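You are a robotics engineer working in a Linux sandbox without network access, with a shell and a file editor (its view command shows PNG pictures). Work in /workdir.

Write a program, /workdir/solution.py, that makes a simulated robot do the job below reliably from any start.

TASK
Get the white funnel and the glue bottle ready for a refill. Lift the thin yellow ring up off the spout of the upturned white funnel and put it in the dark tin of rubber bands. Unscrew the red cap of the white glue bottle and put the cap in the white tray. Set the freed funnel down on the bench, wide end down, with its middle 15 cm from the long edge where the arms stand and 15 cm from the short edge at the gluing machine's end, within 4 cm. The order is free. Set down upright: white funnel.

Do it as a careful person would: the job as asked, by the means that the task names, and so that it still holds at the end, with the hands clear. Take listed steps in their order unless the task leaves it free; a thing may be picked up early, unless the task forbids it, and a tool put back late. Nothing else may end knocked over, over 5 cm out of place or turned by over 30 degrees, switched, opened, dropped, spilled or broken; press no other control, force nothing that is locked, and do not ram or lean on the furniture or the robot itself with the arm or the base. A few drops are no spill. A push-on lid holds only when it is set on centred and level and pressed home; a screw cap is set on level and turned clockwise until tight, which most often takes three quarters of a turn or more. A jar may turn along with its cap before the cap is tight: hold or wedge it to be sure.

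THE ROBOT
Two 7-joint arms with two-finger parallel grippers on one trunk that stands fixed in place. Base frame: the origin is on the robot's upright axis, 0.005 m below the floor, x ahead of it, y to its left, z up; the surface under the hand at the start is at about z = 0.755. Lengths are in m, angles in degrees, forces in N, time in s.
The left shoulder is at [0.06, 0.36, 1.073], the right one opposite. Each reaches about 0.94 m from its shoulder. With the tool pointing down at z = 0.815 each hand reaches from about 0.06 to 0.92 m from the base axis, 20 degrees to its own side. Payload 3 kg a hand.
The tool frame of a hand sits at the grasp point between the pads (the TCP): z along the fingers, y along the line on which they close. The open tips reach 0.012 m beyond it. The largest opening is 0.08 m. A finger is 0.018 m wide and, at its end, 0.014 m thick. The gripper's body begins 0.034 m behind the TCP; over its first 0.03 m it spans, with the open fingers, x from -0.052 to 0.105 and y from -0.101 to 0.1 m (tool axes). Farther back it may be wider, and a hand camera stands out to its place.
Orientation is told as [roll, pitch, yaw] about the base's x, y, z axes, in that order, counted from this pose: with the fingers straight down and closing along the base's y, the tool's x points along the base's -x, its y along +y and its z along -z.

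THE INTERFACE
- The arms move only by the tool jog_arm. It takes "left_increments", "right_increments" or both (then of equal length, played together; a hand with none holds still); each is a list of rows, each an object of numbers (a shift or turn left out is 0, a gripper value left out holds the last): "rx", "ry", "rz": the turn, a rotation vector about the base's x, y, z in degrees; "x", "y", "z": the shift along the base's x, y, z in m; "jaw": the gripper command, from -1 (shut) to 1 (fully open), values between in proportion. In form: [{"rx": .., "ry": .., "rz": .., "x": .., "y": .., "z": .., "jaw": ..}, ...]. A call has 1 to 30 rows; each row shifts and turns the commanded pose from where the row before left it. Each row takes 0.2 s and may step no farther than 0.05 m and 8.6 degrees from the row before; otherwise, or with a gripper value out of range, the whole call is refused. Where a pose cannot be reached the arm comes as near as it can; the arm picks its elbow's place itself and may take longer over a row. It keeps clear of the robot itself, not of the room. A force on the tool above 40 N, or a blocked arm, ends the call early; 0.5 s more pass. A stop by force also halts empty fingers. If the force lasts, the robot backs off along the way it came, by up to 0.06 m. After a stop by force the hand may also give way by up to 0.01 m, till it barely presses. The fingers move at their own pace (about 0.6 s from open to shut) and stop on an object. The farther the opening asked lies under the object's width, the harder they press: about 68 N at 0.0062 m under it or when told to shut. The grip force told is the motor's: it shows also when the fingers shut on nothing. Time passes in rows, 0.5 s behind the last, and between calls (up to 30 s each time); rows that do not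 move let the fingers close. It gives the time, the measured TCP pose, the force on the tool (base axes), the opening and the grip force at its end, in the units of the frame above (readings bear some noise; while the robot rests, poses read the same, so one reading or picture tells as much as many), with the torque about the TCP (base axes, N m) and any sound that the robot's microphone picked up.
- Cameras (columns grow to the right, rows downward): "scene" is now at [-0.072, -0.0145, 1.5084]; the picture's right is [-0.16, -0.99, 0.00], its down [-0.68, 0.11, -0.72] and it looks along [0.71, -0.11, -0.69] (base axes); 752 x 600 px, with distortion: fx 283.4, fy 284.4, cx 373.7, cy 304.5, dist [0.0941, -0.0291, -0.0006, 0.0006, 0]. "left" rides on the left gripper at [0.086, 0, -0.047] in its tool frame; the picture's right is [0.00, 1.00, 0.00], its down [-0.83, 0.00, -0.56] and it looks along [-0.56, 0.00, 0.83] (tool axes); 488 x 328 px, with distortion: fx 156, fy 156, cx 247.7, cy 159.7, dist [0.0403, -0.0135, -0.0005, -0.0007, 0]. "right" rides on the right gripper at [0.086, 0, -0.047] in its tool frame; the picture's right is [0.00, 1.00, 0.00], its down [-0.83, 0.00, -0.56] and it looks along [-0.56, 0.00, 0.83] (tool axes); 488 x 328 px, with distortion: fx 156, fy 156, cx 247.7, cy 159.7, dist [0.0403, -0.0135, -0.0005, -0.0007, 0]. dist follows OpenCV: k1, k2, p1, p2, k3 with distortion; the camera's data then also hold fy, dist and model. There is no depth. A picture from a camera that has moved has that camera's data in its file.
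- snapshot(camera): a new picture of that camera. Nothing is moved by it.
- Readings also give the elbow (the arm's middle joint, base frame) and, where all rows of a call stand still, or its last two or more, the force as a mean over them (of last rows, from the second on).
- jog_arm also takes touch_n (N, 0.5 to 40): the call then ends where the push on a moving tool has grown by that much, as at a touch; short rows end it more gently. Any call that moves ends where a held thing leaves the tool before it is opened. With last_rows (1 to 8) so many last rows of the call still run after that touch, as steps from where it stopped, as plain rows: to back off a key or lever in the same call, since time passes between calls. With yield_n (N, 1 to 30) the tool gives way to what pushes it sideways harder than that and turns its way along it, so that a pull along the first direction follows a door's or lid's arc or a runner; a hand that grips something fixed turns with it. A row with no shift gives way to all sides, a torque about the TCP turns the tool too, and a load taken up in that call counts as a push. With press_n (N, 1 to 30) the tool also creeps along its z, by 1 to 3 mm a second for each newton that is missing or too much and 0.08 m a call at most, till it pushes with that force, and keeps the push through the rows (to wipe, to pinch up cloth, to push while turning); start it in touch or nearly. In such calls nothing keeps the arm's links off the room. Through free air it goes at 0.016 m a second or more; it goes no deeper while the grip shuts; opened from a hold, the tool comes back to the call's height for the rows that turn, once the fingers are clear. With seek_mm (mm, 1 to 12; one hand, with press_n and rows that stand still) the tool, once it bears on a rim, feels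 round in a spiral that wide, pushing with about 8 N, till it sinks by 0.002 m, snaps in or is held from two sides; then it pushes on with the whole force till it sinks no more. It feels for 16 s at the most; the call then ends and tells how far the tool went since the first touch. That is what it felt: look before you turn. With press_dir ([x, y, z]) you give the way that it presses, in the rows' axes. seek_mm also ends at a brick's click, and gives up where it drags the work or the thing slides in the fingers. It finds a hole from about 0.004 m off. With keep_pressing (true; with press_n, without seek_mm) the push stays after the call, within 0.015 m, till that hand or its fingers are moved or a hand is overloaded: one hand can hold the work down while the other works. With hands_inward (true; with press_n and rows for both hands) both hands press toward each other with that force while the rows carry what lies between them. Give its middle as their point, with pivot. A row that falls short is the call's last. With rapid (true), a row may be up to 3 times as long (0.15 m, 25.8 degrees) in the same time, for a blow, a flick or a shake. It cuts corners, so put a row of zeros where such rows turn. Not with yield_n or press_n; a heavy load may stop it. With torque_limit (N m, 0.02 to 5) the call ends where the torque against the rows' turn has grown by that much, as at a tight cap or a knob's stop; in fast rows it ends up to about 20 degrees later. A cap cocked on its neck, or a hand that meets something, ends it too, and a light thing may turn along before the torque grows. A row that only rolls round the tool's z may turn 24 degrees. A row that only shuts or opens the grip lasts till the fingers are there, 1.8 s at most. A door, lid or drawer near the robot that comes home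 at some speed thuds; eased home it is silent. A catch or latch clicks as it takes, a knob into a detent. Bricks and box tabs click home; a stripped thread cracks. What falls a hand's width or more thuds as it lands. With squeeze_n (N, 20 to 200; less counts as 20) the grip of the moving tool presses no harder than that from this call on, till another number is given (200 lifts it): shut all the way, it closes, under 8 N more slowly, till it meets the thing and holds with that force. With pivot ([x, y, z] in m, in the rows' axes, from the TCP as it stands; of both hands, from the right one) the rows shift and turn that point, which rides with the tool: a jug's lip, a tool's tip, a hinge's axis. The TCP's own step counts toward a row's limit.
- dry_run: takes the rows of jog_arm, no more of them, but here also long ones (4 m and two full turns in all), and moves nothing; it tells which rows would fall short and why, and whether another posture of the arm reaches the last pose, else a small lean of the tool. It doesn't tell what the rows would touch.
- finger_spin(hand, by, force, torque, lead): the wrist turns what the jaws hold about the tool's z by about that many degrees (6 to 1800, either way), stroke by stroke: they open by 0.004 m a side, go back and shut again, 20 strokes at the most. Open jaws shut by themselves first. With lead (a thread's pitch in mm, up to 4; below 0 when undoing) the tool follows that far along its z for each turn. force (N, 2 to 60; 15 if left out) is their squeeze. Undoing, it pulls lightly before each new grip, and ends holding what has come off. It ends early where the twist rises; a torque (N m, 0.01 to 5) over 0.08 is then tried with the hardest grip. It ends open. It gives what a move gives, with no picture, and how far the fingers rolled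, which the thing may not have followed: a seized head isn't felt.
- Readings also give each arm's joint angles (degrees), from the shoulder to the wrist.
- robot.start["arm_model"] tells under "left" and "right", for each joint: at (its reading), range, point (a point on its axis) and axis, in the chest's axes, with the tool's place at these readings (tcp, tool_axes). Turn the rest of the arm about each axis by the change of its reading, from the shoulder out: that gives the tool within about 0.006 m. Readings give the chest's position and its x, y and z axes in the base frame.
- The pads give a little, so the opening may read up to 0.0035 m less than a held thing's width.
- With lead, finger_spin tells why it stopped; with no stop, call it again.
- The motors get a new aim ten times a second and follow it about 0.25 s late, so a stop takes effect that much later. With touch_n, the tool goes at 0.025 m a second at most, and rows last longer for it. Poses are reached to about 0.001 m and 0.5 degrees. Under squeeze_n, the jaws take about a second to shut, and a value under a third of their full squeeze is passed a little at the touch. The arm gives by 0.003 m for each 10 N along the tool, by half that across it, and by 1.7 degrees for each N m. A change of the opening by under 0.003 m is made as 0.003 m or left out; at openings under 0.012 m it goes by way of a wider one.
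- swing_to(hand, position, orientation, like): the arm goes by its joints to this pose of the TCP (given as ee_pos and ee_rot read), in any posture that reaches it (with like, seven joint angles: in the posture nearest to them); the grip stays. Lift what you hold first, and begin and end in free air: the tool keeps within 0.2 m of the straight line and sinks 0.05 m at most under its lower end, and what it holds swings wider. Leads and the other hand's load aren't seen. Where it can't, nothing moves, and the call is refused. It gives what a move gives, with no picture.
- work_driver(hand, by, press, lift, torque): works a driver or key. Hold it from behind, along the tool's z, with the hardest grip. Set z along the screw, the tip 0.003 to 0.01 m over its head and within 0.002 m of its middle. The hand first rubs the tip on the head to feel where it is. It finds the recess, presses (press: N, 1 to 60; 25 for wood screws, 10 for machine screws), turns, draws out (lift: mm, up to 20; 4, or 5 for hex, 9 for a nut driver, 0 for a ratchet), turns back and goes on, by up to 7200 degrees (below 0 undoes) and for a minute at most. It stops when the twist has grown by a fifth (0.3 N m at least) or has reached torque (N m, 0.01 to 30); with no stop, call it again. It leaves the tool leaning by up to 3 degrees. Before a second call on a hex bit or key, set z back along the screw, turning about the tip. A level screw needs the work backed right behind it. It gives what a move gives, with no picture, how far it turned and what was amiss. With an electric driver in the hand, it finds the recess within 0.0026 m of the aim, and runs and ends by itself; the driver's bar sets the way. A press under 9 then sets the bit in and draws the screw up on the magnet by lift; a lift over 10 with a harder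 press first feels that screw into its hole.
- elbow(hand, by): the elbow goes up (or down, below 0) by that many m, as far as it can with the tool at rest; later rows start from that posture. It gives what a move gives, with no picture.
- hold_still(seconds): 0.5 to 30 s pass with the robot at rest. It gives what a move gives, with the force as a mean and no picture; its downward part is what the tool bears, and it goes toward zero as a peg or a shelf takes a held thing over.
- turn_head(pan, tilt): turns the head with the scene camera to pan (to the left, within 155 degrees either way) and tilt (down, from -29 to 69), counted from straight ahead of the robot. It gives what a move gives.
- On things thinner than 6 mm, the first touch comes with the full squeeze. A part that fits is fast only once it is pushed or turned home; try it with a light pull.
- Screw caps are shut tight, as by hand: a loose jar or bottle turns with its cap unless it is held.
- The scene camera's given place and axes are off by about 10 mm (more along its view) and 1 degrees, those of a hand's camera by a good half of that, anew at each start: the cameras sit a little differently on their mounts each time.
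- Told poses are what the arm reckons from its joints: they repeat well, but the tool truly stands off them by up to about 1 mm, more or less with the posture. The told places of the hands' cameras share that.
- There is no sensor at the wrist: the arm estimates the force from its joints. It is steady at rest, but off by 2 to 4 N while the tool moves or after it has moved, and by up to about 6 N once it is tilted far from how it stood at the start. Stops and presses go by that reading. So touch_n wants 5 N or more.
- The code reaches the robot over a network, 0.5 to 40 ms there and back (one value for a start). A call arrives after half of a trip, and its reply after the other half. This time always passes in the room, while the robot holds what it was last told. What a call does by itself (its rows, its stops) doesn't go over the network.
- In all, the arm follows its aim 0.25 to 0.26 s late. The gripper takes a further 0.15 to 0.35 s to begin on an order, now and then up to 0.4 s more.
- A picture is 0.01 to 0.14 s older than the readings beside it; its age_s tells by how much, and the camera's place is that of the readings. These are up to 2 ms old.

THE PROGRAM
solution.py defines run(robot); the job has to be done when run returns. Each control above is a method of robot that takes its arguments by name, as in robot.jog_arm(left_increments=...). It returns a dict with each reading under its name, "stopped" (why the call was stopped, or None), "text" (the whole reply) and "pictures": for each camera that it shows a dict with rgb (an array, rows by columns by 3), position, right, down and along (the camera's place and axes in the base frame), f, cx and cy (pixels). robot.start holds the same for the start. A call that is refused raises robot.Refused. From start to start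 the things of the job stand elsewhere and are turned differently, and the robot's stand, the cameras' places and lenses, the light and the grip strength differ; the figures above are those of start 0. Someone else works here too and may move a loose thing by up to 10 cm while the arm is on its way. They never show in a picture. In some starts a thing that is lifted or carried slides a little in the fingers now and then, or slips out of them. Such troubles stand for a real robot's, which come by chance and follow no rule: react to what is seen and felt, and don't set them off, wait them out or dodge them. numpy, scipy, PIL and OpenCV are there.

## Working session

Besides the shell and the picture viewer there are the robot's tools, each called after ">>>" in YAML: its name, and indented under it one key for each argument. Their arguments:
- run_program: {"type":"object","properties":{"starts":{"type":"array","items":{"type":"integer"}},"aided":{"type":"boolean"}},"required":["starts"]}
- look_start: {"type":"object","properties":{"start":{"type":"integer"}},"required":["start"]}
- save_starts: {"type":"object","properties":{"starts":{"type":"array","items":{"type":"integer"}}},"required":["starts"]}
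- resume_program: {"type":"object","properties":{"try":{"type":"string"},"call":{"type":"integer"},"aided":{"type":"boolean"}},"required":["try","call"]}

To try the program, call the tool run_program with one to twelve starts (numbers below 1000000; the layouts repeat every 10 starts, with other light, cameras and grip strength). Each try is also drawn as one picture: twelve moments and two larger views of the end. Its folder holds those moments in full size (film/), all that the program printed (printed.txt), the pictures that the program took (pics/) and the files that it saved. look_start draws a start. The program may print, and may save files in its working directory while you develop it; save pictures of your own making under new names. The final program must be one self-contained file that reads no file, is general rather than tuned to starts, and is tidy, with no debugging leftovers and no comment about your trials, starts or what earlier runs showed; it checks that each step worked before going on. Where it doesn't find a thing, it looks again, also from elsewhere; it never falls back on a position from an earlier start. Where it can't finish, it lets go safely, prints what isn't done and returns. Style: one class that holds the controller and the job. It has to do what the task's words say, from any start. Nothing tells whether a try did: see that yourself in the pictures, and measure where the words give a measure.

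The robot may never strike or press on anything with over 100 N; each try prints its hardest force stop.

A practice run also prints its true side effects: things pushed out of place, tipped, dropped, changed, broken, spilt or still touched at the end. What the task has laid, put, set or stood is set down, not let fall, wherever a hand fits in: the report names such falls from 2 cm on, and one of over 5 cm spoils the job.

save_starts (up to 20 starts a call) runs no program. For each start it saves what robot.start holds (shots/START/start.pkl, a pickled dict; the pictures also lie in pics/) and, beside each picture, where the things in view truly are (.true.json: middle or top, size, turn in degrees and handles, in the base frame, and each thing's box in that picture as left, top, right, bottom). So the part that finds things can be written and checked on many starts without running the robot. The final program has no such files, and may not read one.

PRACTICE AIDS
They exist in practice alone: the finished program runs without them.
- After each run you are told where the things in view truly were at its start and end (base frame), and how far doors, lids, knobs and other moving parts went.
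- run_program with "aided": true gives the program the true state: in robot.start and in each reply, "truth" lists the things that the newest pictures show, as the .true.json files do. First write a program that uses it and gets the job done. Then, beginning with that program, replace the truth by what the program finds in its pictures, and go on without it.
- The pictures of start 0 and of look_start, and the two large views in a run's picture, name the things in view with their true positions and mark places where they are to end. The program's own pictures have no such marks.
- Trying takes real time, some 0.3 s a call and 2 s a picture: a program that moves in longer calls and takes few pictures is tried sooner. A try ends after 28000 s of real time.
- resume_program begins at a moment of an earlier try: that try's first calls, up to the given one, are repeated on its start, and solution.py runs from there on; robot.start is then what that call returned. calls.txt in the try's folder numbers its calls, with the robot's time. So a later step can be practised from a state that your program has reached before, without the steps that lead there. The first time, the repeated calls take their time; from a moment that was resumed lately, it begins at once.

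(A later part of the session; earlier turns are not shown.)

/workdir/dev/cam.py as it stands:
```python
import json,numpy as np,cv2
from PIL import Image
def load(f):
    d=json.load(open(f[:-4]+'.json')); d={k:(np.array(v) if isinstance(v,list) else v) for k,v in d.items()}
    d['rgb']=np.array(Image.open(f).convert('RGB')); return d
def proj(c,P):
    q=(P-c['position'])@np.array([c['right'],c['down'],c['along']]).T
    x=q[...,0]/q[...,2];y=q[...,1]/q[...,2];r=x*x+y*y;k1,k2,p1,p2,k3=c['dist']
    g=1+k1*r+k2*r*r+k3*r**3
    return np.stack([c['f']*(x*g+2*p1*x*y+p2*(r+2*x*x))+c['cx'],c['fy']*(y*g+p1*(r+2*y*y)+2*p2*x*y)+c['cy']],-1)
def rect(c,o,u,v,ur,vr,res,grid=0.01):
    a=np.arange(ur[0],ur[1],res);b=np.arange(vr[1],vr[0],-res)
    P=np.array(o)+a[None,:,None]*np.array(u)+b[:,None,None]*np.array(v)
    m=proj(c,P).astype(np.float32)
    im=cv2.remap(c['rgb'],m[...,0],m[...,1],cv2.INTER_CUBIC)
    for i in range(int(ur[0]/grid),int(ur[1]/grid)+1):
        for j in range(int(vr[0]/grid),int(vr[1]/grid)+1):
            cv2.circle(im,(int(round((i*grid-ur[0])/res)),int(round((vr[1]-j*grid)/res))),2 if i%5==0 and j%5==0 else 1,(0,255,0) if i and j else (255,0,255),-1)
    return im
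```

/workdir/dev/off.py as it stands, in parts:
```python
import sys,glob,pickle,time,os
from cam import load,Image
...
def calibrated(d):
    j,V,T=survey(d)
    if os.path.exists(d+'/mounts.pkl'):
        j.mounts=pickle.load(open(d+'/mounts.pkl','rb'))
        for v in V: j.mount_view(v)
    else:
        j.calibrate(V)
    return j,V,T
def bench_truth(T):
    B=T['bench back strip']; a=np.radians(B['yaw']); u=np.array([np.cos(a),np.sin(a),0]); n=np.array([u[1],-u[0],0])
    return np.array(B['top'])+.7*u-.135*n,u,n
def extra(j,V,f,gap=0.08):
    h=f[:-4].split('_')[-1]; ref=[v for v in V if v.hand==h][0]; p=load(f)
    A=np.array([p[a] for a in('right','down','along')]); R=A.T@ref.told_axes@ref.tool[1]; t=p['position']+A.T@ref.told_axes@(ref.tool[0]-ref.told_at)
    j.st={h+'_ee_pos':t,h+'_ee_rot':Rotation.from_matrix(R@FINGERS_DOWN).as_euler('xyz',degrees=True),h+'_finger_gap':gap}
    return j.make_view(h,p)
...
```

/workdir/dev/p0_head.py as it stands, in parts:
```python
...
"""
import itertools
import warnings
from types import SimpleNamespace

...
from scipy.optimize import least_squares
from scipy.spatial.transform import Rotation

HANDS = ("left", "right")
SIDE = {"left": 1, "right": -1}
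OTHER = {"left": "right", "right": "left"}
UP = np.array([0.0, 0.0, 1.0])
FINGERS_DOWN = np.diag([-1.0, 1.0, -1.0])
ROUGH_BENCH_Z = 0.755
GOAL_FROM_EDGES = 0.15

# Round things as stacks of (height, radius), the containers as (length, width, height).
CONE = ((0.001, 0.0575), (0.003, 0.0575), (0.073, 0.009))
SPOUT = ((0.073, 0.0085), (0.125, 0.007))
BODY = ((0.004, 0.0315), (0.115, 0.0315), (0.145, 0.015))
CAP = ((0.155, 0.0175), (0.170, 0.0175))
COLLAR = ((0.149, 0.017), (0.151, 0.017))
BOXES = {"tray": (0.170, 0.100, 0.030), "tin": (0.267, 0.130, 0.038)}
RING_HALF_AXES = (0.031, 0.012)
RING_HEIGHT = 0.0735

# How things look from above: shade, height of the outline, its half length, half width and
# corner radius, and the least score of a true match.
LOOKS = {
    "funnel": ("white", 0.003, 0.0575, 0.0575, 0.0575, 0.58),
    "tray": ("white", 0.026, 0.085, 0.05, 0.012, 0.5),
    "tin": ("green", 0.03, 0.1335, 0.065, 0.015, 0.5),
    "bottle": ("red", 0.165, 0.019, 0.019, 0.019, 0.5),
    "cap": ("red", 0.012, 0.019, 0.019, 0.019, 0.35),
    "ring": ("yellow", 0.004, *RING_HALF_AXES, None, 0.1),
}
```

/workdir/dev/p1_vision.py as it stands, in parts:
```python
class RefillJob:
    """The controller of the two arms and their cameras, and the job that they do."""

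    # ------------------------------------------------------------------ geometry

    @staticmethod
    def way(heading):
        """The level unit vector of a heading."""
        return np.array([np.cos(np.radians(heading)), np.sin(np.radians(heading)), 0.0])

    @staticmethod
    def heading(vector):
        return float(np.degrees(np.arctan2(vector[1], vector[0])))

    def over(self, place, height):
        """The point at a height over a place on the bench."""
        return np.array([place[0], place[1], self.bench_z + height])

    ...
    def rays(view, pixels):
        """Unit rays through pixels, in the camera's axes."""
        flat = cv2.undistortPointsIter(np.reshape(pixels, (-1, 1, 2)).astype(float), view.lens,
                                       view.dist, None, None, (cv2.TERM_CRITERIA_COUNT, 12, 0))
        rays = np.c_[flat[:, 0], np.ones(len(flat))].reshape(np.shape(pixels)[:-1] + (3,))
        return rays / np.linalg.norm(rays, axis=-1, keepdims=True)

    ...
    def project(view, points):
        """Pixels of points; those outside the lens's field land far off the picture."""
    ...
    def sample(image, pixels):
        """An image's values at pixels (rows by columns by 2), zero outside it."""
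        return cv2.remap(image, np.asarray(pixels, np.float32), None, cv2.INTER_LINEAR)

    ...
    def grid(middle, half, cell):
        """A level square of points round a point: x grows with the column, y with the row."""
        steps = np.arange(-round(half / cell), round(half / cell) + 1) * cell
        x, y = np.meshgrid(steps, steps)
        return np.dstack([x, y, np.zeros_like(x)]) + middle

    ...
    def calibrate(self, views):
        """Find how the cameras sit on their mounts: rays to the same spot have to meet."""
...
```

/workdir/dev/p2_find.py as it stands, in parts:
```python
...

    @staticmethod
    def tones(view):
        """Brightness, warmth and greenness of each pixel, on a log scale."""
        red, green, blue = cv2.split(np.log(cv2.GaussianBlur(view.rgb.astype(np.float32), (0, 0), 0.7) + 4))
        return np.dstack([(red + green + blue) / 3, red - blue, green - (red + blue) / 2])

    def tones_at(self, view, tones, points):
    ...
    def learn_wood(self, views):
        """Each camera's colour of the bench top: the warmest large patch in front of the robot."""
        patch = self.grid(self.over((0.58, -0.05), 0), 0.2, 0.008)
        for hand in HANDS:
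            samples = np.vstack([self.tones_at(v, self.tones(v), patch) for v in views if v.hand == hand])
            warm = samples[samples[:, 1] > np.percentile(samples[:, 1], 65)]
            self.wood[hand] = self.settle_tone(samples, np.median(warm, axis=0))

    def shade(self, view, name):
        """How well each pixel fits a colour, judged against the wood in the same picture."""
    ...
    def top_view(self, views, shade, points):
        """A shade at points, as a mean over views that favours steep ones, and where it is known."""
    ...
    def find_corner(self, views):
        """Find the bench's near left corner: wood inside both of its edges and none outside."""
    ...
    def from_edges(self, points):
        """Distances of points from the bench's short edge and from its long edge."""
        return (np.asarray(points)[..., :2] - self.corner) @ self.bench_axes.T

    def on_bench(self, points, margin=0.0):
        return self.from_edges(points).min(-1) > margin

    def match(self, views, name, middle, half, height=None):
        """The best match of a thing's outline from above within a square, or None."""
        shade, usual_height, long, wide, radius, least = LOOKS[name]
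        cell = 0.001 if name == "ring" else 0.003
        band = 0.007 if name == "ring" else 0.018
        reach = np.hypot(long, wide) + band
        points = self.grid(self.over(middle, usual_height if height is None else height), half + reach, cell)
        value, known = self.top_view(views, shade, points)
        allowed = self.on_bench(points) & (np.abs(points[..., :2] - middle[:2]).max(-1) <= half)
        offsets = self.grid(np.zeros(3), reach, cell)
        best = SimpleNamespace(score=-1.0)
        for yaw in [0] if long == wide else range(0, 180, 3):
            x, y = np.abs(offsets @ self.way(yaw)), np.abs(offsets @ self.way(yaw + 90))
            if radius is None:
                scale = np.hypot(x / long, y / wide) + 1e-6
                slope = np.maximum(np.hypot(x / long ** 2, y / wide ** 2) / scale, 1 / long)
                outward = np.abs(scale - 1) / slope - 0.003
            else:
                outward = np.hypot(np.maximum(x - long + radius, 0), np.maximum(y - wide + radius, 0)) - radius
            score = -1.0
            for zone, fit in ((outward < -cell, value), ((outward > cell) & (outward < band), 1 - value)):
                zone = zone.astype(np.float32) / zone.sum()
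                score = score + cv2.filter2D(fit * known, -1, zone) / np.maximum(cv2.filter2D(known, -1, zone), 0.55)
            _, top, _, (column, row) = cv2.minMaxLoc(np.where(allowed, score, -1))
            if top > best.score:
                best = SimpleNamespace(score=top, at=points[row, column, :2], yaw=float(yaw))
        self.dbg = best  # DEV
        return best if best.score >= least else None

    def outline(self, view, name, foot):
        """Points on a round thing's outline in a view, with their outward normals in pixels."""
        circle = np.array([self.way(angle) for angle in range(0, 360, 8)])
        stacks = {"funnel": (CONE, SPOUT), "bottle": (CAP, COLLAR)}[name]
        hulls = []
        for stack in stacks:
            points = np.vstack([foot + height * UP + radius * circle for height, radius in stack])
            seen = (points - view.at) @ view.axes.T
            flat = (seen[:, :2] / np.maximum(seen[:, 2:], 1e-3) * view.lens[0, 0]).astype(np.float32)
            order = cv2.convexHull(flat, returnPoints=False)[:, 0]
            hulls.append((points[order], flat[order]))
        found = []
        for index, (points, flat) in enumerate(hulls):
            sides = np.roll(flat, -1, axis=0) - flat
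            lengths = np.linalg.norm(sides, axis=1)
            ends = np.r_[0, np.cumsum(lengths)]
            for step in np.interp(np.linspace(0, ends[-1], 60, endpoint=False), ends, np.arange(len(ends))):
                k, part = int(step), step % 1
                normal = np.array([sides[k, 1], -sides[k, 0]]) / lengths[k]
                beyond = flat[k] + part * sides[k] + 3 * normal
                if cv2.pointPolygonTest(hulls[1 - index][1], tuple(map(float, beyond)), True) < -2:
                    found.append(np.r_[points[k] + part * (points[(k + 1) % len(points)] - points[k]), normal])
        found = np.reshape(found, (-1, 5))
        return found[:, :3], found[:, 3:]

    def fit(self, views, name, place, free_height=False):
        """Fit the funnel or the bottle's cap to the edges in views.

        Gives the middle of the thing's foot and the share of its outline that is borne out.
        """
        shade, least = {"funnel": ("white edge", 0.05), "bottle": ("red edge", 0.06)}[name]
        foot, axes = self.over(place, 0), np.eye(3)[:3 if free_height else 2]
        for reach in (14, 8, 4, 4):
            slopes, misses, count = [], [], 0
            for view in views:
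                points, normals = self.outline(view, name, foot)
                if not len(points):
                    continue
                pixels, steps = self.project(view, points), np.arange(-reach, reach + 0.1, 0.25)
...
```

View /workdir/dev/m.png

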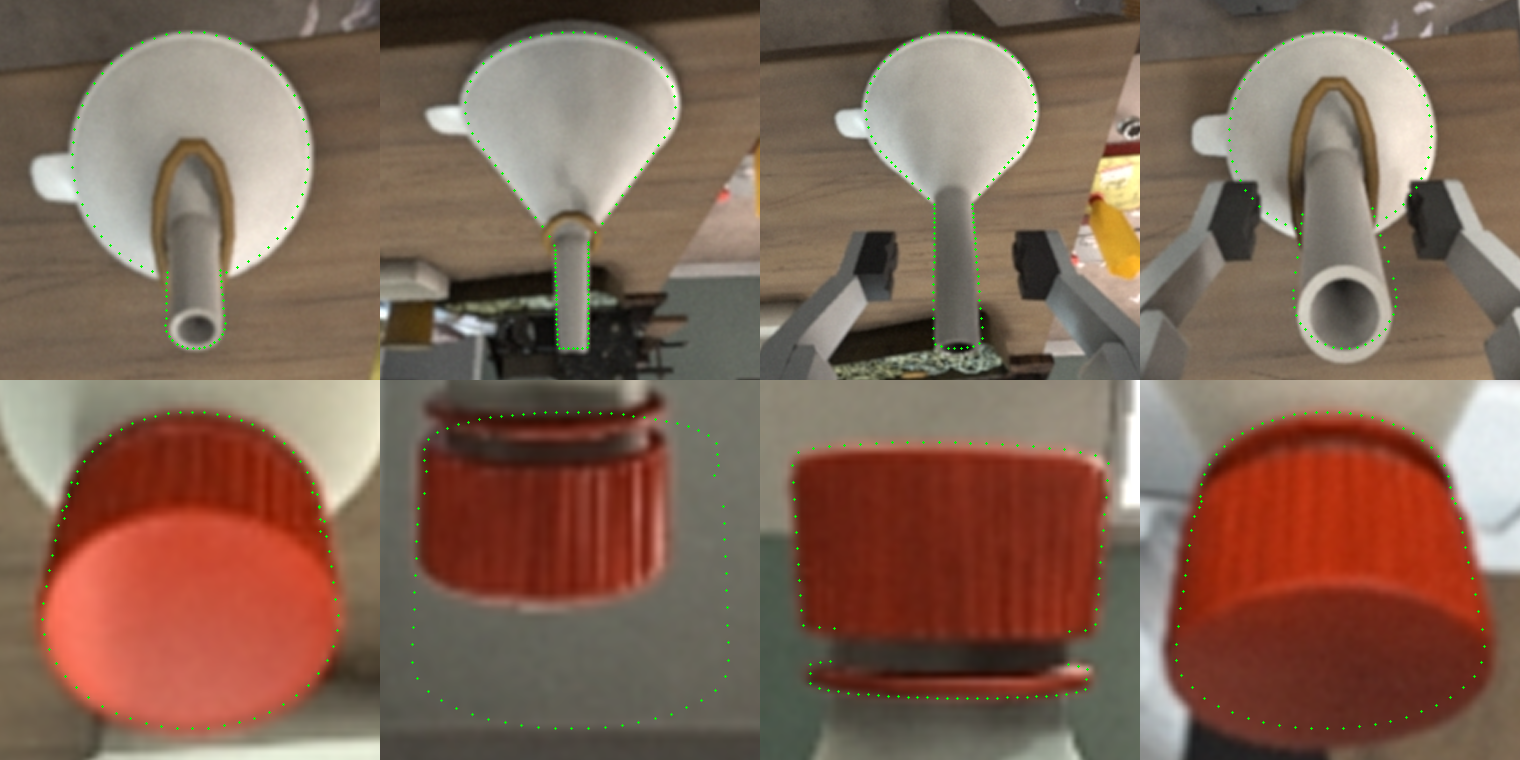

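```bash
cd /workdir/dev; cat > t6.py <<'E'
import off
from off import *
np.set_printoptions(precision=1,suppress=True,linewidth=200)
data={'funnel':[],'bottle':[]}
for d in sorted(glob.glob('../runs/007*')):
    j,V,T=calibrated(d); j.learn_wood(V); C,u,n=bench_truth(T); j.corner=C[:2]; j.bench_axes=np.array([-u[:2],n[:2]])
    j.bench_z=np.mean([C[2],T['white funnel']['centre'][2]-.0625,T['red bottle cap']['centre'][2]-.1633])
    W=list(V)
    if d.endswith('start0'):
        W+=[extra(j,V,f'../runs/{f}.png') for f in('004_start0/pics/002_left','004_start0/pics/004_left','004_start0/pics/015_left','005_start0/pics/028_left','004_start0/pics/006_right','006_start0/pics/005_right','006_start0/pics/012_left','006_start0/pics/015_left')]
    for k,nm in(('funnel','yellow pull ring'),('bottle','glue bottle')):
        tr=j.over(T[nm]['centre'],0)
        for v in W:
            if np.linalg.norm(v.at[:2]-tr[:2])<.3: data[k].append((j,v,tr))
def setp(k,p):
    if k=='funnel': off.CONE=((p[0],p[1]),(p[2],p[1]),(.073,p[3])); off.SPOUT=((.073,p[4]),(p[5],p[6]))
    else: off.CAP=((.155,p[0]),(p[1],p[0])); off.COLLAR=((p[2],p[3]),(p[2]+.002,p[3]))
for k,p0 in(('funnel',[.001,.0575,.003,.009,.0085,.125,.007]),('bottle',[.0175,.170,.149,.017])):
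    E=[]; setp(k,p0)
    for j,v,tr in data[k]:
        P,N=j.outline(v,k,tr)
        if not len(P): continue
        px=j.project(v,P); st=np.arange(-5,5.1,.25); L=px[:,None]+st[:,None]*N[:,None]
        pr=cv2.GaussianBlur(j.sample(j.shade(v,'white edge' if k=='funnel' else 'red edge'),L),(13,1),3); dr=-np.gradient(pr,.25,axis=1)
        ok=(j.sample(v.free,L).min(1)>.99)&(dr.max(1)>.06)
        if ok.sum()>20:
            r=j.rays(v,(px+st[dr.argmax(1)][:,None]*N)[ok]); E.append((j,v,tr,r[:,:2]/r[:,2:]*v.lens[0,0]))
    cir=np.array([j.way(a) for a in range(0,360,8)])
    def res(p):
        setp(k,p/1e3); out=[]
        for j,v,tr,e in E:
            ds=[]
            for stck in((off.CONE,off.SPOUT) if k=='funnel' else (off.CAP,off.COLLAR)):
                s=(np.vstack([tr+h*UP+r*cir for h,r in stck])-v.at)@v.axes.T; H=cv2.convexHull((s[:,:2]/s[:,2:]*v.lens[0,0]).astype(np.float32))
                ds.append([-cv2.pointPolygonTest(H,tuple(x),True) for x in e])
            out.append(np.min(ds,0))
        return np.r_[np.concatenate(out),(p-np.array(p0)*1e3)*.5]
    r=least_squares(res,np.array(p0)*1e3,loss='cauchy',f_scale=.7,diff_step=2e-3,max_nfev=25); print(k,r.x,np.median(np.abs(res(np.array(p0)*1e3))),np.median(np.abs(r.fun)))
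E
python3 t6.py
```

```text
funnel [  4.7  58.1   6.4   9.2   8.5 125.8   6.4] 0.49358561140964796 0.33109469987409323
bottle [ 17.7 171.3 150.9  17.2] 0.4941829991999404 0.39765548086334523
```

```bash
cd /workdir/dev; python3 - <<'E'
import re
s=open('p0_head.py').read()
s=s.replace('import warnings\n','')
a=s.index('# Round things'); b=s.index('# How things look')
s=s[:a]+'''# Round things as stacks of (height, radius), the containers as (length, width, height).
SHAPES = {
    "funnel": (((0.004, 0.058), (0.0064, 0.058), (0.073, 0.0092)), ((0.073, 0.0085), (0.1257, 0.0064))),
    "bottle": (((0.155, 0.0178), (0.1713, 0.0178)), ((0.150, 0.0172), (0.152, 0.0172))),
    "cap": (((0.001, 0.0178), (0.016, 0.0178)),),
}
BOXES = {"tray": (0.170, 0.100, 0.030), "tin": (0.267, 0.130, 0.038)}
BULK = {"funnel": ((0.012, 0.078), (0.045, 0.052), (0.08, 0.035), (0.127, 0.01)),
        "bottle": ((0.135, 0.033), (0.172, 0.02))}
RING_HALF_AXES = (0.031, 0.012)
RING_HEIGHT, SPOUT_GRIP_HEIGHT, BOTTLE_GRIP_HEIGHT, CAP_HEIGHT = 0.0735, 0.103, 0.07, 0.163

# The least and the greatest opening of fingers that hold a thing.
GRIP_GAPS = {"ring": (0.018, 0.04), "funnel": (0.008, 0.024), "bottle": (0.054, 0.07), "cap": (0.011, 0.042)}

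# Balls (x, y, z, radius in the tool frame) that fill a hand and its wrist.
HAND_BALLS = np.array(
    [(0, 0, -0.135, 0.046), (0, 0, -0.17, 0.048), (0, 0, -0.21, 0.05), (0, 0, -0.25, 0.046),
     (0, 0.065, -0.125, 0.025), (0, -0.065, -0.125, 0.025), (0.09, 0, -0.062, 0.02),
     (0.055, 0, -0.08, 0.012), (-0.032, 0, -0.06, 0.022)]
    + [(0, y, z, 0.026) for y in (-0.078, -0.04, 0, 0.04, 0.078) for z in (-0.06, -0.085)])
CAMERA_AT, CAMERA_ALONG = np.array([0.086, 0, -0.047]), np.array([-0.56, 0, 0.83])

# Where both hands look from at first: x, y to the hand's own side, height, turn and lean.
SURVEY = ((0.50, 0.20, 0.305, 0, 25), (0.56, 0.20, 0.275, 55, 5), (0.66, 0.17, 0.315, 0, 45),
          (0.56, 0.16, 0.275, -55, 10), (0.60, 0.20, 0.275, 0, -5))

'''+s[b:]
open('p0_head.py','w').write(s)
s=open('p2_find.py').read()
s=s.replace('''        stacks = {"funnel": (CONE, SPOUT), "bottle": (CAP, COLLAR)}[name]
''','').replace('for stack in stacks:','for stack in SHAPES[name]:')
s=s.replace('''                beyond = flat[k] + part * sides[k] + 3 * normal
                if cv2.pointPolygonTest(hulls[1 - index][1], tuple(map(float, beyond)), True) < -2:
''','''                beyond = tuple(map(float, flat[k] + part * sides[k] + 3 * normal))
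                if all(other is flat or cv2.pointPolygonTest(other, beyond, True) < -2 for _, other in hulls):
''').replace('for index, (points, flat) in enumerate(hulls):','for points, flat in hulls:')
s=s.replace('''{"funnel": ("white edge", 0.05), "bottle": ("red edge", 0.06)}[name]''','''("white edge", 0.05) if name == "funnel" else ("red edge", 0.06)''')
s+='''
    def spot(self, views, name, half=0.16):
        """Find a thing in views, near where it was last, and note its place. True if found."""
        middle = self.places[name].at if name in self.places and half < 0.5 else np.array([0.6, 0.0])
        if name in ("ring", "cap"):
            found = self.spot_small(views, name, middle, half)
        else:
            found = self.match(views, name, middle, half)
            if found and name in SHAPES:
                foot, share = self.fit(views, name, found.at)
                found.at = foot[:2]
                found = found if share > 0.6 else None
        if found:
            self.places[name] = found
        return bool(found)

    def spot_small(self, views, name, middle, half):
        """The ring or the cap, wherever it lies: on the funnel, on the bands in the tin, or lower."""
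        options = []
        if name == "ring" and self.spot(views, "funnel", half):
            options.append(self.match(views, name, self.places["funnel"].at, 0.006, RING_HEIGHT))
        if not any(options):
            low = LOOKS[name][1]
            found = self.match(views, name, middle, half, low)
            options.append(found if found and not self.lies_in(found.at, "tin") else None)
            found = self.match(views, name, self.places["tin"].at, 0.14, low + 0.028)
            options.append(found if found and self.lies_in(found.at, "tin") else None)
        return max(filter(None, options), key=lambda option: option.score, default=None)

    def confirm(self, hand, name):
        """A close look at the funnel or the bottle; gives by how much it stands off its noted place."""
        place = self.places[name]
        foot, share = self.fit([self.snapshot(hand)], name, place.at)
        shift = foot - self.over(place.at, 0)
        if share < 0.45 or np.linalg.norm(shift) > 0.012:
            raise self.Setback(f"the {name} is no longer where it was seen")
        return shift

    def box_offset(self, points, name):
        """How far points lie outside a container's walls, along it and across it."""
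        place = self.places[name]
        axes = np.array([self.way(place.yaw)[:2], self.way(place.yaw + 90)[:2]])
        return np.abs((np.asarray(points)[..., :2] - place.at) @ axes.T) - np.array(BOXES[name][:2]) / 2

    def lies_in(self, point, name):
        return self.box_offset(point, name).max() < -0.008

    def map_clutter(self, views):
        """Note the patches of the bench that are neither bare wood nor under a thing of the job."""
        points = self.grid(self.over((0.6, 0.0), 0), 0.75, 0.01)
        wood, known = self.top_view(views, "wood", points)
        apart = self.room_by_things(np.dstack([points, np.zeros_like(wood)])) > 0.025
        taken = ((wood < 0.12) & (known > 0) & self.on_bench(points, 0.03) & apart).astype(np.uint8)
        taken = cv2.morphologyEx(taken, cv2.MORPH_OPEN, np.ones((4, 4)))
        self.clutter = cKDTree(points[taken > 0][:, :2])
'''
s=s.replace("best = SimpleNamespace(score=top, at=points[row, column, :2], yaw=float(yaw))","best = SimpleNamespace(score=top, at=points[row, column, :2], yaw=float(yaw), height=height)")
s=s.replace('''        points = self.grid(self.over(middle, usual_height if height is None else height), half + reach, cell)''','''        height = usual_height if height is None else height
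        points = self.grid(self.over(middle, height), half + reach, cell)''')
open('p2_find.py','w').write(s)
s=open('p0_head.py').read()
s=s.replace('from scipy.spatial.transform','from scipy.spatial import cKDTree\nfrom scipy.spatial.transform')
open('p0_head.py','w').write(s)
s=open('p1_vision.py').read()
s=s.replace('''    # ------------------------------------------------------------------ geometry
''','''    class Setback(Exception):
        """A step did not work out; it is begun again with a fresh look."""

    def __init__(self, robot):
        self.robot, self.state = robot, robot.start
        self.arms = {hand: self.read_arm(robot.start, hand) for hand in HANDS}
        self.bench_z = ROUGH_BENCH_Z
        self.corner = self.bench_axes = self.clutter = None
        self.mounts, self.wood, self.places = {}, {}, {}
        self.held = dict.fromkeys(HANDS)
        self.busy_hand = self.side_hold = None

    # ------------------------------------------------------------------ geometry
''').replace('''    def over(self''','''    @staticmethod
    def aim(heading, lean=0.0):
        """The tool's axes with its camera toward a heading, the fingers leaning that way from down."""
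        return Rotation.from_euler("yz", [lean, heading + 180], degrees=True).as_matrix() @ FINGERS_DOWN

    def over(self''')
open('p1_vision.py','w').write(s)
s=open('off.py').read().replace('import sys,','import warnings,sys,')
open('off.py','w').write(s)
E
cat > p3_plan.py <<'E'

    # ------------------------------------------------------------------ planning

    @staticmethod
    def read_arm(start, hand):
        """An arm's chain in the base frame. The elbow is kept short of its stretched position."""
        model, chest, origin = start["arm_model"][hand], np.array(start["chest axes"]), start["chest position"]
        low, high = np.array(model["range"], float).T
        low[3] = 38.0
        axes = np.array(model["axis"]) @ chest
        return SimpleNamespace(
            at=np.array(model["at"]), low=low, high=high, points=np.array(model["point"]) @ chest + origin,
            axes=axes / np.linalg.norm(axes, axis=1, keepdims=True),
            tcp=np.array(model["tcp"]) @ chest + origin, turn=(np.array(model["tool_axes"]) @ chest).T)

    def chain(self, hand, joints):
        """The tool's place and axes, and each joint's point and axis, in a posture."""
        arm = self.arms[hand]
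        turn, shift, points, axes = np.eye(3), np.zeros(3), [], []
        steps = Rotation.from_rotvec(arm.axes * np.radians(joints - arm.at)[:, None]).as_matrix()
        for point, axis, step in zip(arm.points, arm.axes, steps):
            points.append(turn @ point + shift)
            axes.append(turn @ axis)
            turn = turn @ step
            shift = points[-1] - turn @ point
        return turn @ arm.tcp + shift, turn @ arm.turn, np.array(points), np.array(axes)

    def solve(self, hand, pose, joints, easing=0):
        """The posture near the given one for a pose, or None; easing rounds leave the limits."""
        arm = self.arms[hand]
        for count in range(easing + 10):
            tcp, turn, points, axes = self.chain(hand, joints)
            error = np.r_[pose[0] - tcp, 0.3 * Rotation.from_matrix(pose[1] @ turn.T).as_rotvec()]
            if count >= easing and np.linalg.norm(error) < 0.001:
                return joints
            jacobian = np.vstack([np.cross(axes, tcp - points).T, 0.3 * axes.T])
            inverse = np.linalg.solve(jacobian @ jacobian.T + 1e-4 * np.eye(6), jacobian).T
            pull = np.zeros(7)
            if count < easing:
                pull = -0.3 * ((2 * joints - arm.low - arm.high) / (arm.high - arm.low)) ** 5
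                pull[2] -= 0.001 * joints[2]
            step = pull + inverse @ (error - jacobian @ pull)
            joints = np.clip(joints + np.degrees(step) / max(1, np.abs(step).max() / 0.3), arm.low, arm.high)
        return None

    def postures(self, hand, pose):
        """The distinct elbow-up postures that reach a pose."""
        found = []
        if np.linalg.norm(pose[0] - 0.207 * pose[1][:, 2] - self.arms[hand].points[0]) < 0.81:
            for forearm, wrist in ((0, 0), (0, -140), (90, 20), (-90, -40)):
                joints = self.solve(hand, pose, np.array([10.0, 25, 5, 115, forearm, 65, wrist]), 25)
                if joints is not None and all(np.abs(joints - other).max() > 30 for other in found):
                    found.append(joints)
        return found

    def follow(self, hand, joints, poses):
        """The postures along straight moves through poses, or None if they can't be reached."""
        path, (at, turn) = [joints], self.chain(hand, joints)[:2]
        for next_at, next_turn in poses:
            twist = Rotation.from_matrix(next_turn @ turn.T).as_rotvec()
            count = int(max(np.linalg.norm(next_at - at) / 0.035, np.linalg.norm(twist) / 0.25)) + 1
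            for part in np.arange(1, count + 1) / count:
                pose = at + part * (next_at - at), Rotation.from_rotvec(part * twist).as_matrix() @ turn
                path.append(self.solve(hand, pose, path[-1]))
                if path[-1] is None:
                    return None
            at, turn = next_at, next_turn
        return path

    def balls(self, hand, joints):
        """Balls (x, y, z, radius) that fill an arm from the elbow on."""
        tcp, turn, points, axes = self.chain(hand, joints)
        forward, inward = -SIDE[hand] * axes[4], -SIDE[hand] * axes[5]
        arm = [(*(points[3] + aside * axes[3]), 0.065) for aside in (-0.05, 0.05)]
        arm += [(*(points[4] - back * forward + aside * inward), radius) for back, aside, radius in (
            (0.37, 0, 0.06), (0.3, 0, 0.06), (0.22, 0, 0.06), (0.16, 0.05, 0.05), (0.08, 0.08, 0.045),
            (0, 0.075, 0.055), (0, 0, 0.055))]
        return np.vstack([arm, np.c_[tcp + HAND_BALLS[:, :3] @ turn.T, HAND_BALLS[:, 3]]])

    def room_by_things(self, balls, skip=()):
        """The gap between each ball and the nearest of the funnel, the bottle, the tray and the tin."""
        heights, gaps = balls[..., 2] - self.bench_z, []
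        for name in (*BULK, *BOXES):
            if name in skip:
                continue
            if name in BOXES:
                tiers = [(BOXES[name][2], np.linalg.norm(np.maximum(self.box_offset(balls, name), 0), axis=-1))]
            else:
                apart = np.linalg.norm(balls[..., :2] - self.places[name].at, axis=-1)
                tiers = [(top, np.maximum(apart - radius, 0)) for top, radius in BULK[name]]
            gaps += [np.hypot(aside, np.maximum(heights - top, 0)) for top, aside in tiers]
        return np.min(gaps, axis=0) - balls[..., 3]

    def room_by_clutter(self, balls):
        """The gap between each ball and the clutter, which is taken as taller at the bench's back."""
        tops = self.bench_z + np.interp(self.from_edges(balls)[..., 1], (0.52, 0.62), (0.09, 0.25))
        return np.hypot(self.clutter.query(balls[..., :2])[0], np.maximum(balls[..., 2] - tops, 0)) - balls[..., 3]

    def rate(self, hand, path, skip=(), load=None, other=None):
        """A cost for a path's nearness to joint limits and obstacles; infinite if it would hit."""
        if path is None:
            return np.inf
        arm = self.arms[hand]
        slack = min(np.min(path - arm.low), np.min(arm.high - path))
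        balls = np.vstack([self.balls(hand, joints) for joints in path])
        bench = np.min(balls[:, 2] - balls[:, 3]) - self.bench_z
        partner = np.inf
        if other is not None:
            theirs = self.balls(OTHER[hand], other)
            partner = np.min(np.linalg.norm(balls[:, None, :3] - theirs[:, :3], axis=2) - balls[:, 3:] - theirs[:, 3])
        if load is not None:
            tools = [self.chain(hand, joints) for joints in path]
            balls = np.vstack([balls] + [np.c_[tool[0] + load[:, :3] @ tool[1].T, load[:, 3]] for tool in tools])
        things = self.room_by_things(balls, skip).min()
        if slack < 5 or min(bench, things, partner) < 0.003:
            return np.inf
        return (max(0, 22 - slack) / 10 + 100 * max(0, 0.014 - min(bench, partner)) + 50 * max(0, 0.025 - things)
                + 100 * max(0, 0.01 - self.room_by_clutter(balls).min()))

    def partner(self, hand):
        """The other arm's posture if it has to stay where it is, holding the bottle."""
        return self.joints(OTHER[hand]) if self.held[OTHER[hand]] == "bottle" else None

    @staticmethod
    def cheapest(options, cost_of):
        """The option with the least price plus cost, noted in its total, or None."""
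        best = None
        for option in sorted(options, key=lambda option: option.price):
            if best and option.price >= best.total - 0.3:
                break
            option.total = option.price + cost_of(option)
            if option.total < (best.total if best else np.inf):
                best = option
        return best

    def rate_reach(self, option, skip=(), other=None):
        """The cost of coming through an option's poses; notes the postures at the first and the last."""
        best = np.inf
        for joints in self.postures(option.hand, option.poses[-1]):
            path = self.follow(option.hand, joints, option.poses[-2::-1])
            cost = self.rate(option.hand, path, skip, other=other)
            if cost < best:
                best, option.first, option.last = cost, path[-1], joints
        return best

    def drop_spots(self, name, into):
        """Where a thing may be set down: (price, the point of it that was taken, headings or None)."""
        if into == "tin":
            tin = self.places["tin"]
            return [(0.0, self.over(tin.at, 0.033) + along * self.way(tin.yaw), tin.yaw + np.arange(0, 360, 90))
                    for along in (-0.042, 0.042)]
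        if into == "tray":
            tray = self.places["tray"]
            return [(10 * abs(along), self.over(tray.at, 0.011) + along * self.way(tray.yaw), None)
                    for along in (0, -0.035, 0.035)]
        if into == "goal":
            middle, half, cell = self.goal(), 0.018, 0.009
        else:
            middle, half, cell = self.goal() + 0.2 * self.bench_axes[0], 0.12, 0.04
        height, radius = {"funnel": (SPOUT_GRIP_HEIGHT, 0.08), "ring": (0.004, 0.06), "cap": (0.008, 0.06)}[name]
        spots = []
        for point in self.grid(self.over(middle, 0), half, cell).reshape(-1, 3):
            ball = np.r_[point, radius]
            lack = max(0, -min(self.room_by_things(ball, (name,)), self.room_by_clutter(ball)))
            if lack < 0.02 and self.on_bench(point, radius):
                spots.append((40 * np.linalg.norm(point[:2] - middle) + 200 * lack, point + height * UP, None))
        return spots

    def plan_delivery(self, grip, joints, into):
        """The best way to bring a held thing from a posture down to a spot, or None."""
        at, turn = self.chain(grip.hand, joints)[:2]
        heading, options = self.heading(turn[:, 1]) + 90, []
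        for price, point, headings in self.drop_spots(grip.name, into):
            turns = np.arange(-225, 226, 45) if headings is None else np.r_[
                (headings - heading) % 360, (headings - heading) % 360 - 360]
            for by, more_lean, higher in itertools.product(turns, grip.more_leans, (0, 0.045, 0.1, 0.19)):
                end_turn = self.aim(heading + by, grip.lean + more_lean)
                end = point - end_turn @ grip.offset + 0.0004 * more_lean * UP
                hover = end + (grip.hover + higher) * UP
                start = np.r_[at[:2], max(at[2], hover[2])]
                midway = np.r_[(start + hover)[:2] / 2, start[2]], self.aim(heading + by / 2, grip.lean + more_lean / 2)
                options.append(SimpleNamespace(price=price + abs(by) / 180 + more_lean / 15 + 10 * higher,
                                               poses=[(start, turn), midway, (hover, end_turn)], end=end))

        def cost_of(option):
            path, other = self.follow(grip.hand, joints, option.poses), self.partner(grip.hand)
            cost = self.rate(grip.hand, path, (grip.name,), grip.load, other)
            if np.isfinite(cost):
                descent = self.follow(grip.hand, path[-1], [(option.end, option.poses[-1][1])])
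                cost = max(cost, self.rate(grip.hand, descent, (grip.name,), other=other))
            return cost

        return self.cheapest(options, cost_of)

    def make_grip(self, hand, name, point, heading):
        """A way to take a thing from above at a point of it."""
        lean, offset, lift, hover, more_leans = 0.0, np.zeros(3), 0.07, 0.1, (0, 12, 25)
        load = np.array([(0, 0, 0.005, 0.022), (0, 0.025, 0, 0.015), (0, -0.025, 0, 0.015)])
        if name == "funnel":
            lift, hover, more_leans = 0.015, 0.015, (0,)
            load = np.array([(*(0.055 * self.way(angle)[:2]), SPOUT_GRIP_HEIGHT - 0.008, 0.008)
                             for angle in range(0, 360, 20)])
        elif name == "cap":
            offset, lift = 0.005 * UP, 0.04
        elif point[2] - self.bench_z > 0.06:
            # On the funnel the hand leans, so that its palm stays beside the tip of the spout.
            lean, lift, hover = 35.0, 0.095, 0.12
            offset = self.aim(0, lean).T @ (0.01, 0, 0) + 0.006 * UP
        else:
            offset = 0.0095 * UP
        turn = self.aim(heading, lean)
        tcp = point - turn @ offset
        return SimpleNamespace(hand=hand, name=name, lean=lean, offset=offset, lift=lift, hover=hover, load=load,
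                               more_leans=more_leans, poses=[(self.over(tcp, 0.24), turn), (tcp, turn)])

    def plan_grip(self, name, height, into):
        """The best grip on a loose thing, with a view to where it is to go."""
        place, options = self.places[name], []
        headings = (place.yaw, place.yaw + 180) if name == "ring" else range(0, 360, 30)
        for hand, heading in itertools.product(HANDS, headings):
            grip = self.make_grip(hand, name, self.over(place.at, height), heading)
            change = Rotation.from_matrix(grip.poses[0][1] @ self.pose(hand)[1].T).magnitude()
            grip.price = 0.3 * change + 0.5 * (hand != self.busy_hand)
            options.append(grip)

        def cost_of(grip):
            cost = self.rate_reach(grip, ("funnel",) if height > 0.06 else ())
            if np.isfinite(cost):
                tcp, turn = grip.poses[-1]
                lifted = self.follow(grip.hand, grip.last, [(tcp + grip.lift * UP, turn)])
                delivery = lifted and self.plan_delivery(grip, lifted[-1], into)
                cost += delivery.total if delivery else 20
            return cost

        return self.need(self.cheapest(options, cost_of), f"no way to take the {name}")

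    def plan_cap_grip(self, hand, place, other):
        """The grip on the cap of a bottle at a place, with room for the wrist to turn both ways."""
        outward = self.heading(place - self.arms[hand].points[0, :2])
        grip = self.make_grip(hand, "cap", self.over(place, CAP_HEIGHT), outward + 180 - 45 * SIDE[hand])
        grip.total = self.rate_reach(grip, ("bottle",), other)
        if np.isfinite(grip.total):
            rolls = [np.r_[grip.last[:6], roll] for roll in range(-180, 91, 30)]
            grip.total = max(grip.total, self.rate(hand, rolls, ("bottle",), other=other))
        return grip

    def plan_side_hold(self):
        """Which hand holds the bottle, from which side, and where the other can reach its cap."""
        home, options = self.places["bottle"].at, []
        shifts = [np.zeros(2)] + [far * self.way(angle)[:2] for far in (0.05, 0.1, 0.15, 0.21, 0.28, 0.36)
                                  for angle in range(0, 360, 20)]
        for hand, shift in itertools.product(HANDS, shifts):
            if np.linalg.norm(home + shift - self.arms[OTHER[hand]].points[0, :2]) > 0.79:
                continue
            if shift.any():
                trail = np.array([(*self.over(home + part * shift, 0), 0.033) for part in np.linspace(0.2, 1, 12)])
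                if (min(self.room_by_things(trail, ("bottle",)).min(), self.room_by_clutter(trail).min()) < 0.015
                        or not self.on_bench(trail[-1], 0.06)):
                    continue
            outward = self.heading(home - self.arms[hand].points[0, :2])
            for bend in (-45, -30, 20, 35, 50, 65, 80, 95, 110, 125):
                turn = self.aim(outward - SIDE[hand] * bend, 89)
                tcp = self.over(home, BOTTLE_GRIP_HEIGHT) - 0.004 * turn[:, 2]
                before = self.over(tcp - 0.085 * turn[:, 2], BOTTLE_GRIP_HEIGHT)
                options.append(SimpleNamespace(
                    hand=hand, home=home, shift=np.r_[shift, 0],
                    poses=[(self.over(before, 0.34), turn), (before, turn), (tcp, turn)],
                    price=abs(bend - 75) / 60 + 1.0 * shift.any() + 6 * np.linalg.norm(shift)))
        reaches = {}

        def cost_of(hold):
            tcp, turn = hold.poses[-1]
            key = hold.hand, turn.tobytes()
            if key not in reaches:
                reaches[key] = self.rate_reach(hold, ("bottle",)), hold
            cost, like = reaches[key]
            if not np.isfinite(cost):
                return cost
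            hold.first, path = like.first, self.follow(hold.hand, like.last, [(tcp + hold.shift, turn)])
            cost = max(cost, self.rate(hold.hand, path, ("bottle",)))
            if not np.isfinite(cost):
                return cost
            turner = OTHER[hold.hand]
            to_tray = np.linalg.norm(self.places["tray"].at - self.arms[turner].points[0, :2])
            return (cost + self.plan_cap_grip(turner, home + hold.shift[:2], path[-1]).total
                    + np.interp(to_tray, (0.78, 0.86, 0.9), (0, 1, 4)))

        return self.need(self.cheapest(options, cost_of), "no way to hold the bottle")
E
cat > p4_move.py <<'E'

    # ------------------------------------------------------------------ moving

    def need(self, result, complaint):
        if not result:
            raise self.Setback(complaint)
        return result

    def call(self, control, **arguments):
        """Use one of the robot's controls and keep its readings; gives why it stopped, if it did."""
        self.state = getattr(self.robot, control)(**arguments)
        return self.state["stopped"]

    def pose(self, hand):
        turn = Rotation.from_euler("xyz", self.state[f"{hand}_ee_rot"], degrees=True).as_matrix()
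        return np.array(self.state[f"{hand}_ee_pos"]), turn @ FINGERS_DOWN

    def joints(self, hand):
        return np.array(self.state[f"{hand}_joint angles"])

    def gap(self, hand):
        return self.state[f"{hand}_finger_gap"]

    def snapshot(self, hand):
        self.call("hold_still", seconds=0.5)
        return self.make_view(hand, self.robot.snapshot(camera=hand)["pictures"][hand])

    def move_hands(self, targets, pace=0.035, **limits):
        """Move hands together in straight lines to poses; gives why they stopped early, if they did."""
        ways = {}
        for hand, (at, turn) in targets.items():
            now, now_turn = self.pose(hand)
            twist = np.zeros(3) if turn is None else Rotation.from_matrix(turn @ now_turn.T).as_rotvec(degrees=True)
            ways[hand] = np.r_[at - now, twist]
        count = 1 + int(max(max(np.linalg.norm(way[:3]) / pace, np.linalg.norm(way[3:]) / 8) for way in ways.values()))
        for done in range(0, count, 30):
            rows = {f"{hand}_increments": [dict(zip(("x", "y", "z", "rx", "ry", "rz"), (way / count).tolist()))]
                    * min(30, count - done) for hand, way in ways.items()}
            if self.call("jog_arm", **rows, **limits):
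                return self.state["stopped"]
        return None

    def move(self, hand, at, turn=None, pace=0.035):
        """A straight move that has to arrive, with what the hand holds still in it."""
        self.move_hands({hand: (at, turn)}, pace)
        self.check_hold(hand)
        self.need(np.linalg.norm(self.pose(hand)[0] - at) < 0.008, f"the {hand} hand fell short of its aim")

    def feel(self, hand, at, turn=None, slack=0.003):
        """Go slowly to a point until a touch; True if the hand came within the slack of it."""
        for touch in (5, 8):
            self.move_hands({hand: (at, turn)}, 0.004, touch_n=touch)
            self.check_hold(hand)
            if np.linalg.norm(self.pose(hand)[0] - at) < slack:
                return True
        return False

    def set_jaws(self, hand, gap, squeeze=20):
        self.call("jog_arm", **{f"{hand}_increments": [{"jaw": min(1.0, gap / 0.04 - 1)}, {}]}, squeeze_n=squeeze)

    def take(self, hand, name, squeeze):
        self.set_jaws(hand, 0, squeeze)
        for _ in range(4):
            before = self.gap(hand)
            self.call("hold_still", seconds=0.5)
            if before - self.gap(hand) < 0.0005:
                break
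        self.held[hand] = name
        self.check_hold(hand)

    def check_hold(self, hand):
        """Raise a setback if the fingers' opening tells that a held thing is not between them."""
        name = self.held[hand]
        if name and not (GRIP_GAPS[name][0] < self.gap(hand) < GRIP_GAPS[name][1]
                         and self.state[f"{hand}_grasp_force"] > 3):
            self.held[hand] = None
            self.places[name].at = self.pose(hand)[0][:2]
            raise self.Setback(f"the {name} is not in the {hand} hand")

    def release(self, hand, by=0.016):
        self.held[hand] = None
        self.set_jaws(hand, self.gap(hand) + by)

    def rise(self, hand, height=0.24):
        at = self.pose(hand)[0]
        if at[2] < self.bench_z + height - 0.01:
            self.move_hands({hand: (self.over(at, height), None)})

    def swing(self, hand, pose, joints):
        """Go up over everything, and then by the joints to a pose; True if the arm got there."""
        if np.abs(joints - self.joints(hand)).max() < 20 and self.pose(hand)[0][2] > self.bench_z + 0.22:
            self.move_hands({hand: pose})
        else:
            self.rise(hand)
            angles = Rotation.from_matrix(pose[1] @ FINGERS_DOWN).as_euler("xyz", degrees=True)
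            try:
                self.call("swing_to", hand=hand, position=pose[0].tolist(), orientation=angles.tolist(),
                          like=joints.tolist())
            except self.robot.Refused:
                return False
        return np.linalg.norm(self.pose(hand)[0] - pose[0]) < 0.01

    def park(self, hand):
        """Put a hand high up on its own side, out of the other's way."""
        pose = self.over((0.46, 0.47 * SIDE[hand]), 0.36), self.aim(180)
        if np.linalg.norm(self.pose(hand)[0] - pose[0]) > 0.02:
            if not self.swing(hand, pose, self.postures(hand, pose)[0]):
                self.move_hands({hand: pose})

    def go_to(self, option):
        """Bring a hand to the first pose of a planned reach."""
        hand = self.busy_hand = option.hand
        if self.partner(hand) is None:
            self.park(OTHER[hand])
        if not self.swing(hand, option.poses[0], option.first):
            self.park(hand)
            if not self.swing(hand, option.poses[0], option.first):
                self.move(hand, *option.poses[0])
E
cat > p5_job.py <<'E'

    # ------------------------------------------------------------------ looking

    def look_round(self, shift=0.0):
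        """Views of the whole working area, by both hands from several sides."""
        views = []
        for x, y, height, turn, lean in SURVEY:
            self.move_hands({hand: (self.over((x + shift / 2, side * y + shift - 0.03), height + abs(shift) / 2),
                                    self.aim(180 + side * turn, lean)) for hand, side in SIDE.items()})
            views += [self.snapshot(hand) for hand in HANDS]
        return views

    def survey(self):
        """Calibrate the cameras, and find the bench and the things on it."""
        earlier = []
        for shift in (0.0, -0.1, 0.08):
            views = self.look_round(shift)
            earlier += views
            if not self.calibrate(earlier):
                continue
            self.learn_wood(views)
            if self.find_corner(earlier):
                for name in (*BULK, *BOXES):
                    any(self.spot(some, name, 0.6) for some in (views, views[-4:]))
                feet = [self.fit(views, name, self.places[name].at, True) for name in BULK if name in self.places]
                heights = [foot[2] for foot, share in feet if share > 0.6]
                if heights and len(self.places) == 4:
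                    self.bench_z = float(np.mean(heights))
                    self.need(self.find_corner(earlier), "the corner of the bench was lost")
                    self.map_clutter(views)
                    self.places["ring"] = SimpleNamespace(at=self.places["funnel"].at, height=RING_HEIGHT)
                    return
        raise self.Setback("the bench or a thing on it was not found")

    def look_at(self, place, turn):
        """A view of a place from above, by a free hand, turned by an angle from its easiest heading."""
        options = []
        for hand, lean, more in itertools.product(HANDS, (30, 15, 0, -10), (0, -30, 30)):
            if not self.held[hand]:
                outward = place - self.arms[hand].points[0, :2]
                axes = self.aim(self.heading(outward) + 180 + turn + more, lean)
                sight = axes @ CAMERA_ALONG
                tcp = self.over(place, 0.06) + 0.26 * sight / sight[2] - axes @ CAMERA_AT
                options.append(SimpleNamespace(hand=hand, poses=[(tcp, axes)], price=(
                    (30 - lean) / 30 + abs(more) / 60 + np.linalg.norm(outward) + 0.6 * (hand != self.busy_hand))))
        best = self.cheapest(options, lambda option: self.rate_reach(option, other=self.partner(option.hand)))
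        if not best:
            return []
        self.go_to(best)
        return [self.snapshot(best.hand)]

    def views_of(self, place):
        """Ever more thorough looks at a place, each with the half width of the area to search."""
        if self.busy_hand:
            tcp, turn = self.pose(self.busy_hand)
            sight = self.over(place, 0.04) - tcp - turn @ CAMERA_AT
            if -sight[2] > 0.15 and min(-sight[2], sight @ turn @ CAMERA_ALONG) > 0.85 * np.linalg.norm(sight):
                yield [self.snapshot(self.busy_hand)], 0.16
        for turn in (0, 70, -70):
            yield self.look_at(place, turn), 0.16 if turn == 0 else 0.25
        if not any(self.held.values()):
            for hand in HANDS:
                self.park(hand)
            yield self.look_round(), 0.6

    def find(self, *names, beside=None):
        """Look until one of the things is seen, and give its name; also notes a thing beside it."""
        for views, half in self.views_of(self.places[names[0]].at):
            if beside:
                self.spot(views, beside, half)
            for name in names:
                if self.spot(views, name, half):
                    return name
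        raise self.Setback(f"the {names[0]} was not found")

    # ------------------------------------------------------------------ taking and setting down

    def hover_over(self, name, height, into):
        """Bring a hand over a thing, planning anew until it lies where the plan has it."""
        for _ in range(4):
            planned = self.places[name].at
            grip = self.plan_grip(name, height, into)
            self.go_to(grip)
            self.set_jaws(grip.hand, 0.056)
            self.need(self.spot([self.snapshot(grip.hand)], name), f"the {name} is not under the hand")
            if np.linalg.norm(self.places[name].at - planned) < 0.015:
                return grip
        raise self.Setback(f"the {name} does not stay in one place")

    def pick(self, name, height, into):
        """Take the ring, the funnel or the loose cap from above, and lift it."""
        grip = self.hover_over(name, height, into)
        hand, turn, at_funnel = grip.hand, grip.poses[0][1], height > 0.06
        for clear in (0.075 if name == "ring" else 0.05, 0.0):
            place = self.places[name]
            if name == "ring":
                heading = self.heading(turn[:, 1]) + 90
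                by = (place.yaw - heading + 90) % 180 - 90
                self.need(abs(by) < 20, "the ring has turned")
                turn = self.aim(heading + by, grip.lean)
            tcp = self.over(self.places["funnel"].at if at_funnel else place.at, height) - turn @ grip.offset
            if clear:
                self.move(hand, tcp + clear * UP, turn)
                seen = self.spot([self.snapshot(hand)], name, 0.03)
                self.need(seen and np.linalg.norm(self.places[name].at - place.at) < 0.015, f"the {name} has moved")
        self.move(hand, tcp + 0.03 * UP, turn, 0.015)
        self.need(self.feel(hand, tcp, turn, 0.005 if at_funnel else 0.015), f"the fingers met something by the {name}")
        if at_funnel:
            self.confirm(hand, "funnel")
        self.take(hand, name, 25 if name == "ring" else 30)
        self.move(hand, self.pose(hand)[0] + grip.lift * UP, pace=0.012)
        return grip

    def deliver(self, grip, into):
        """Carry a held thing to its spot, lower it until it touches, and let go."""
        hand = grip.hand
        for _ in range(4):
            way = self.plan_delivery(grip, self.joints(hand), into)
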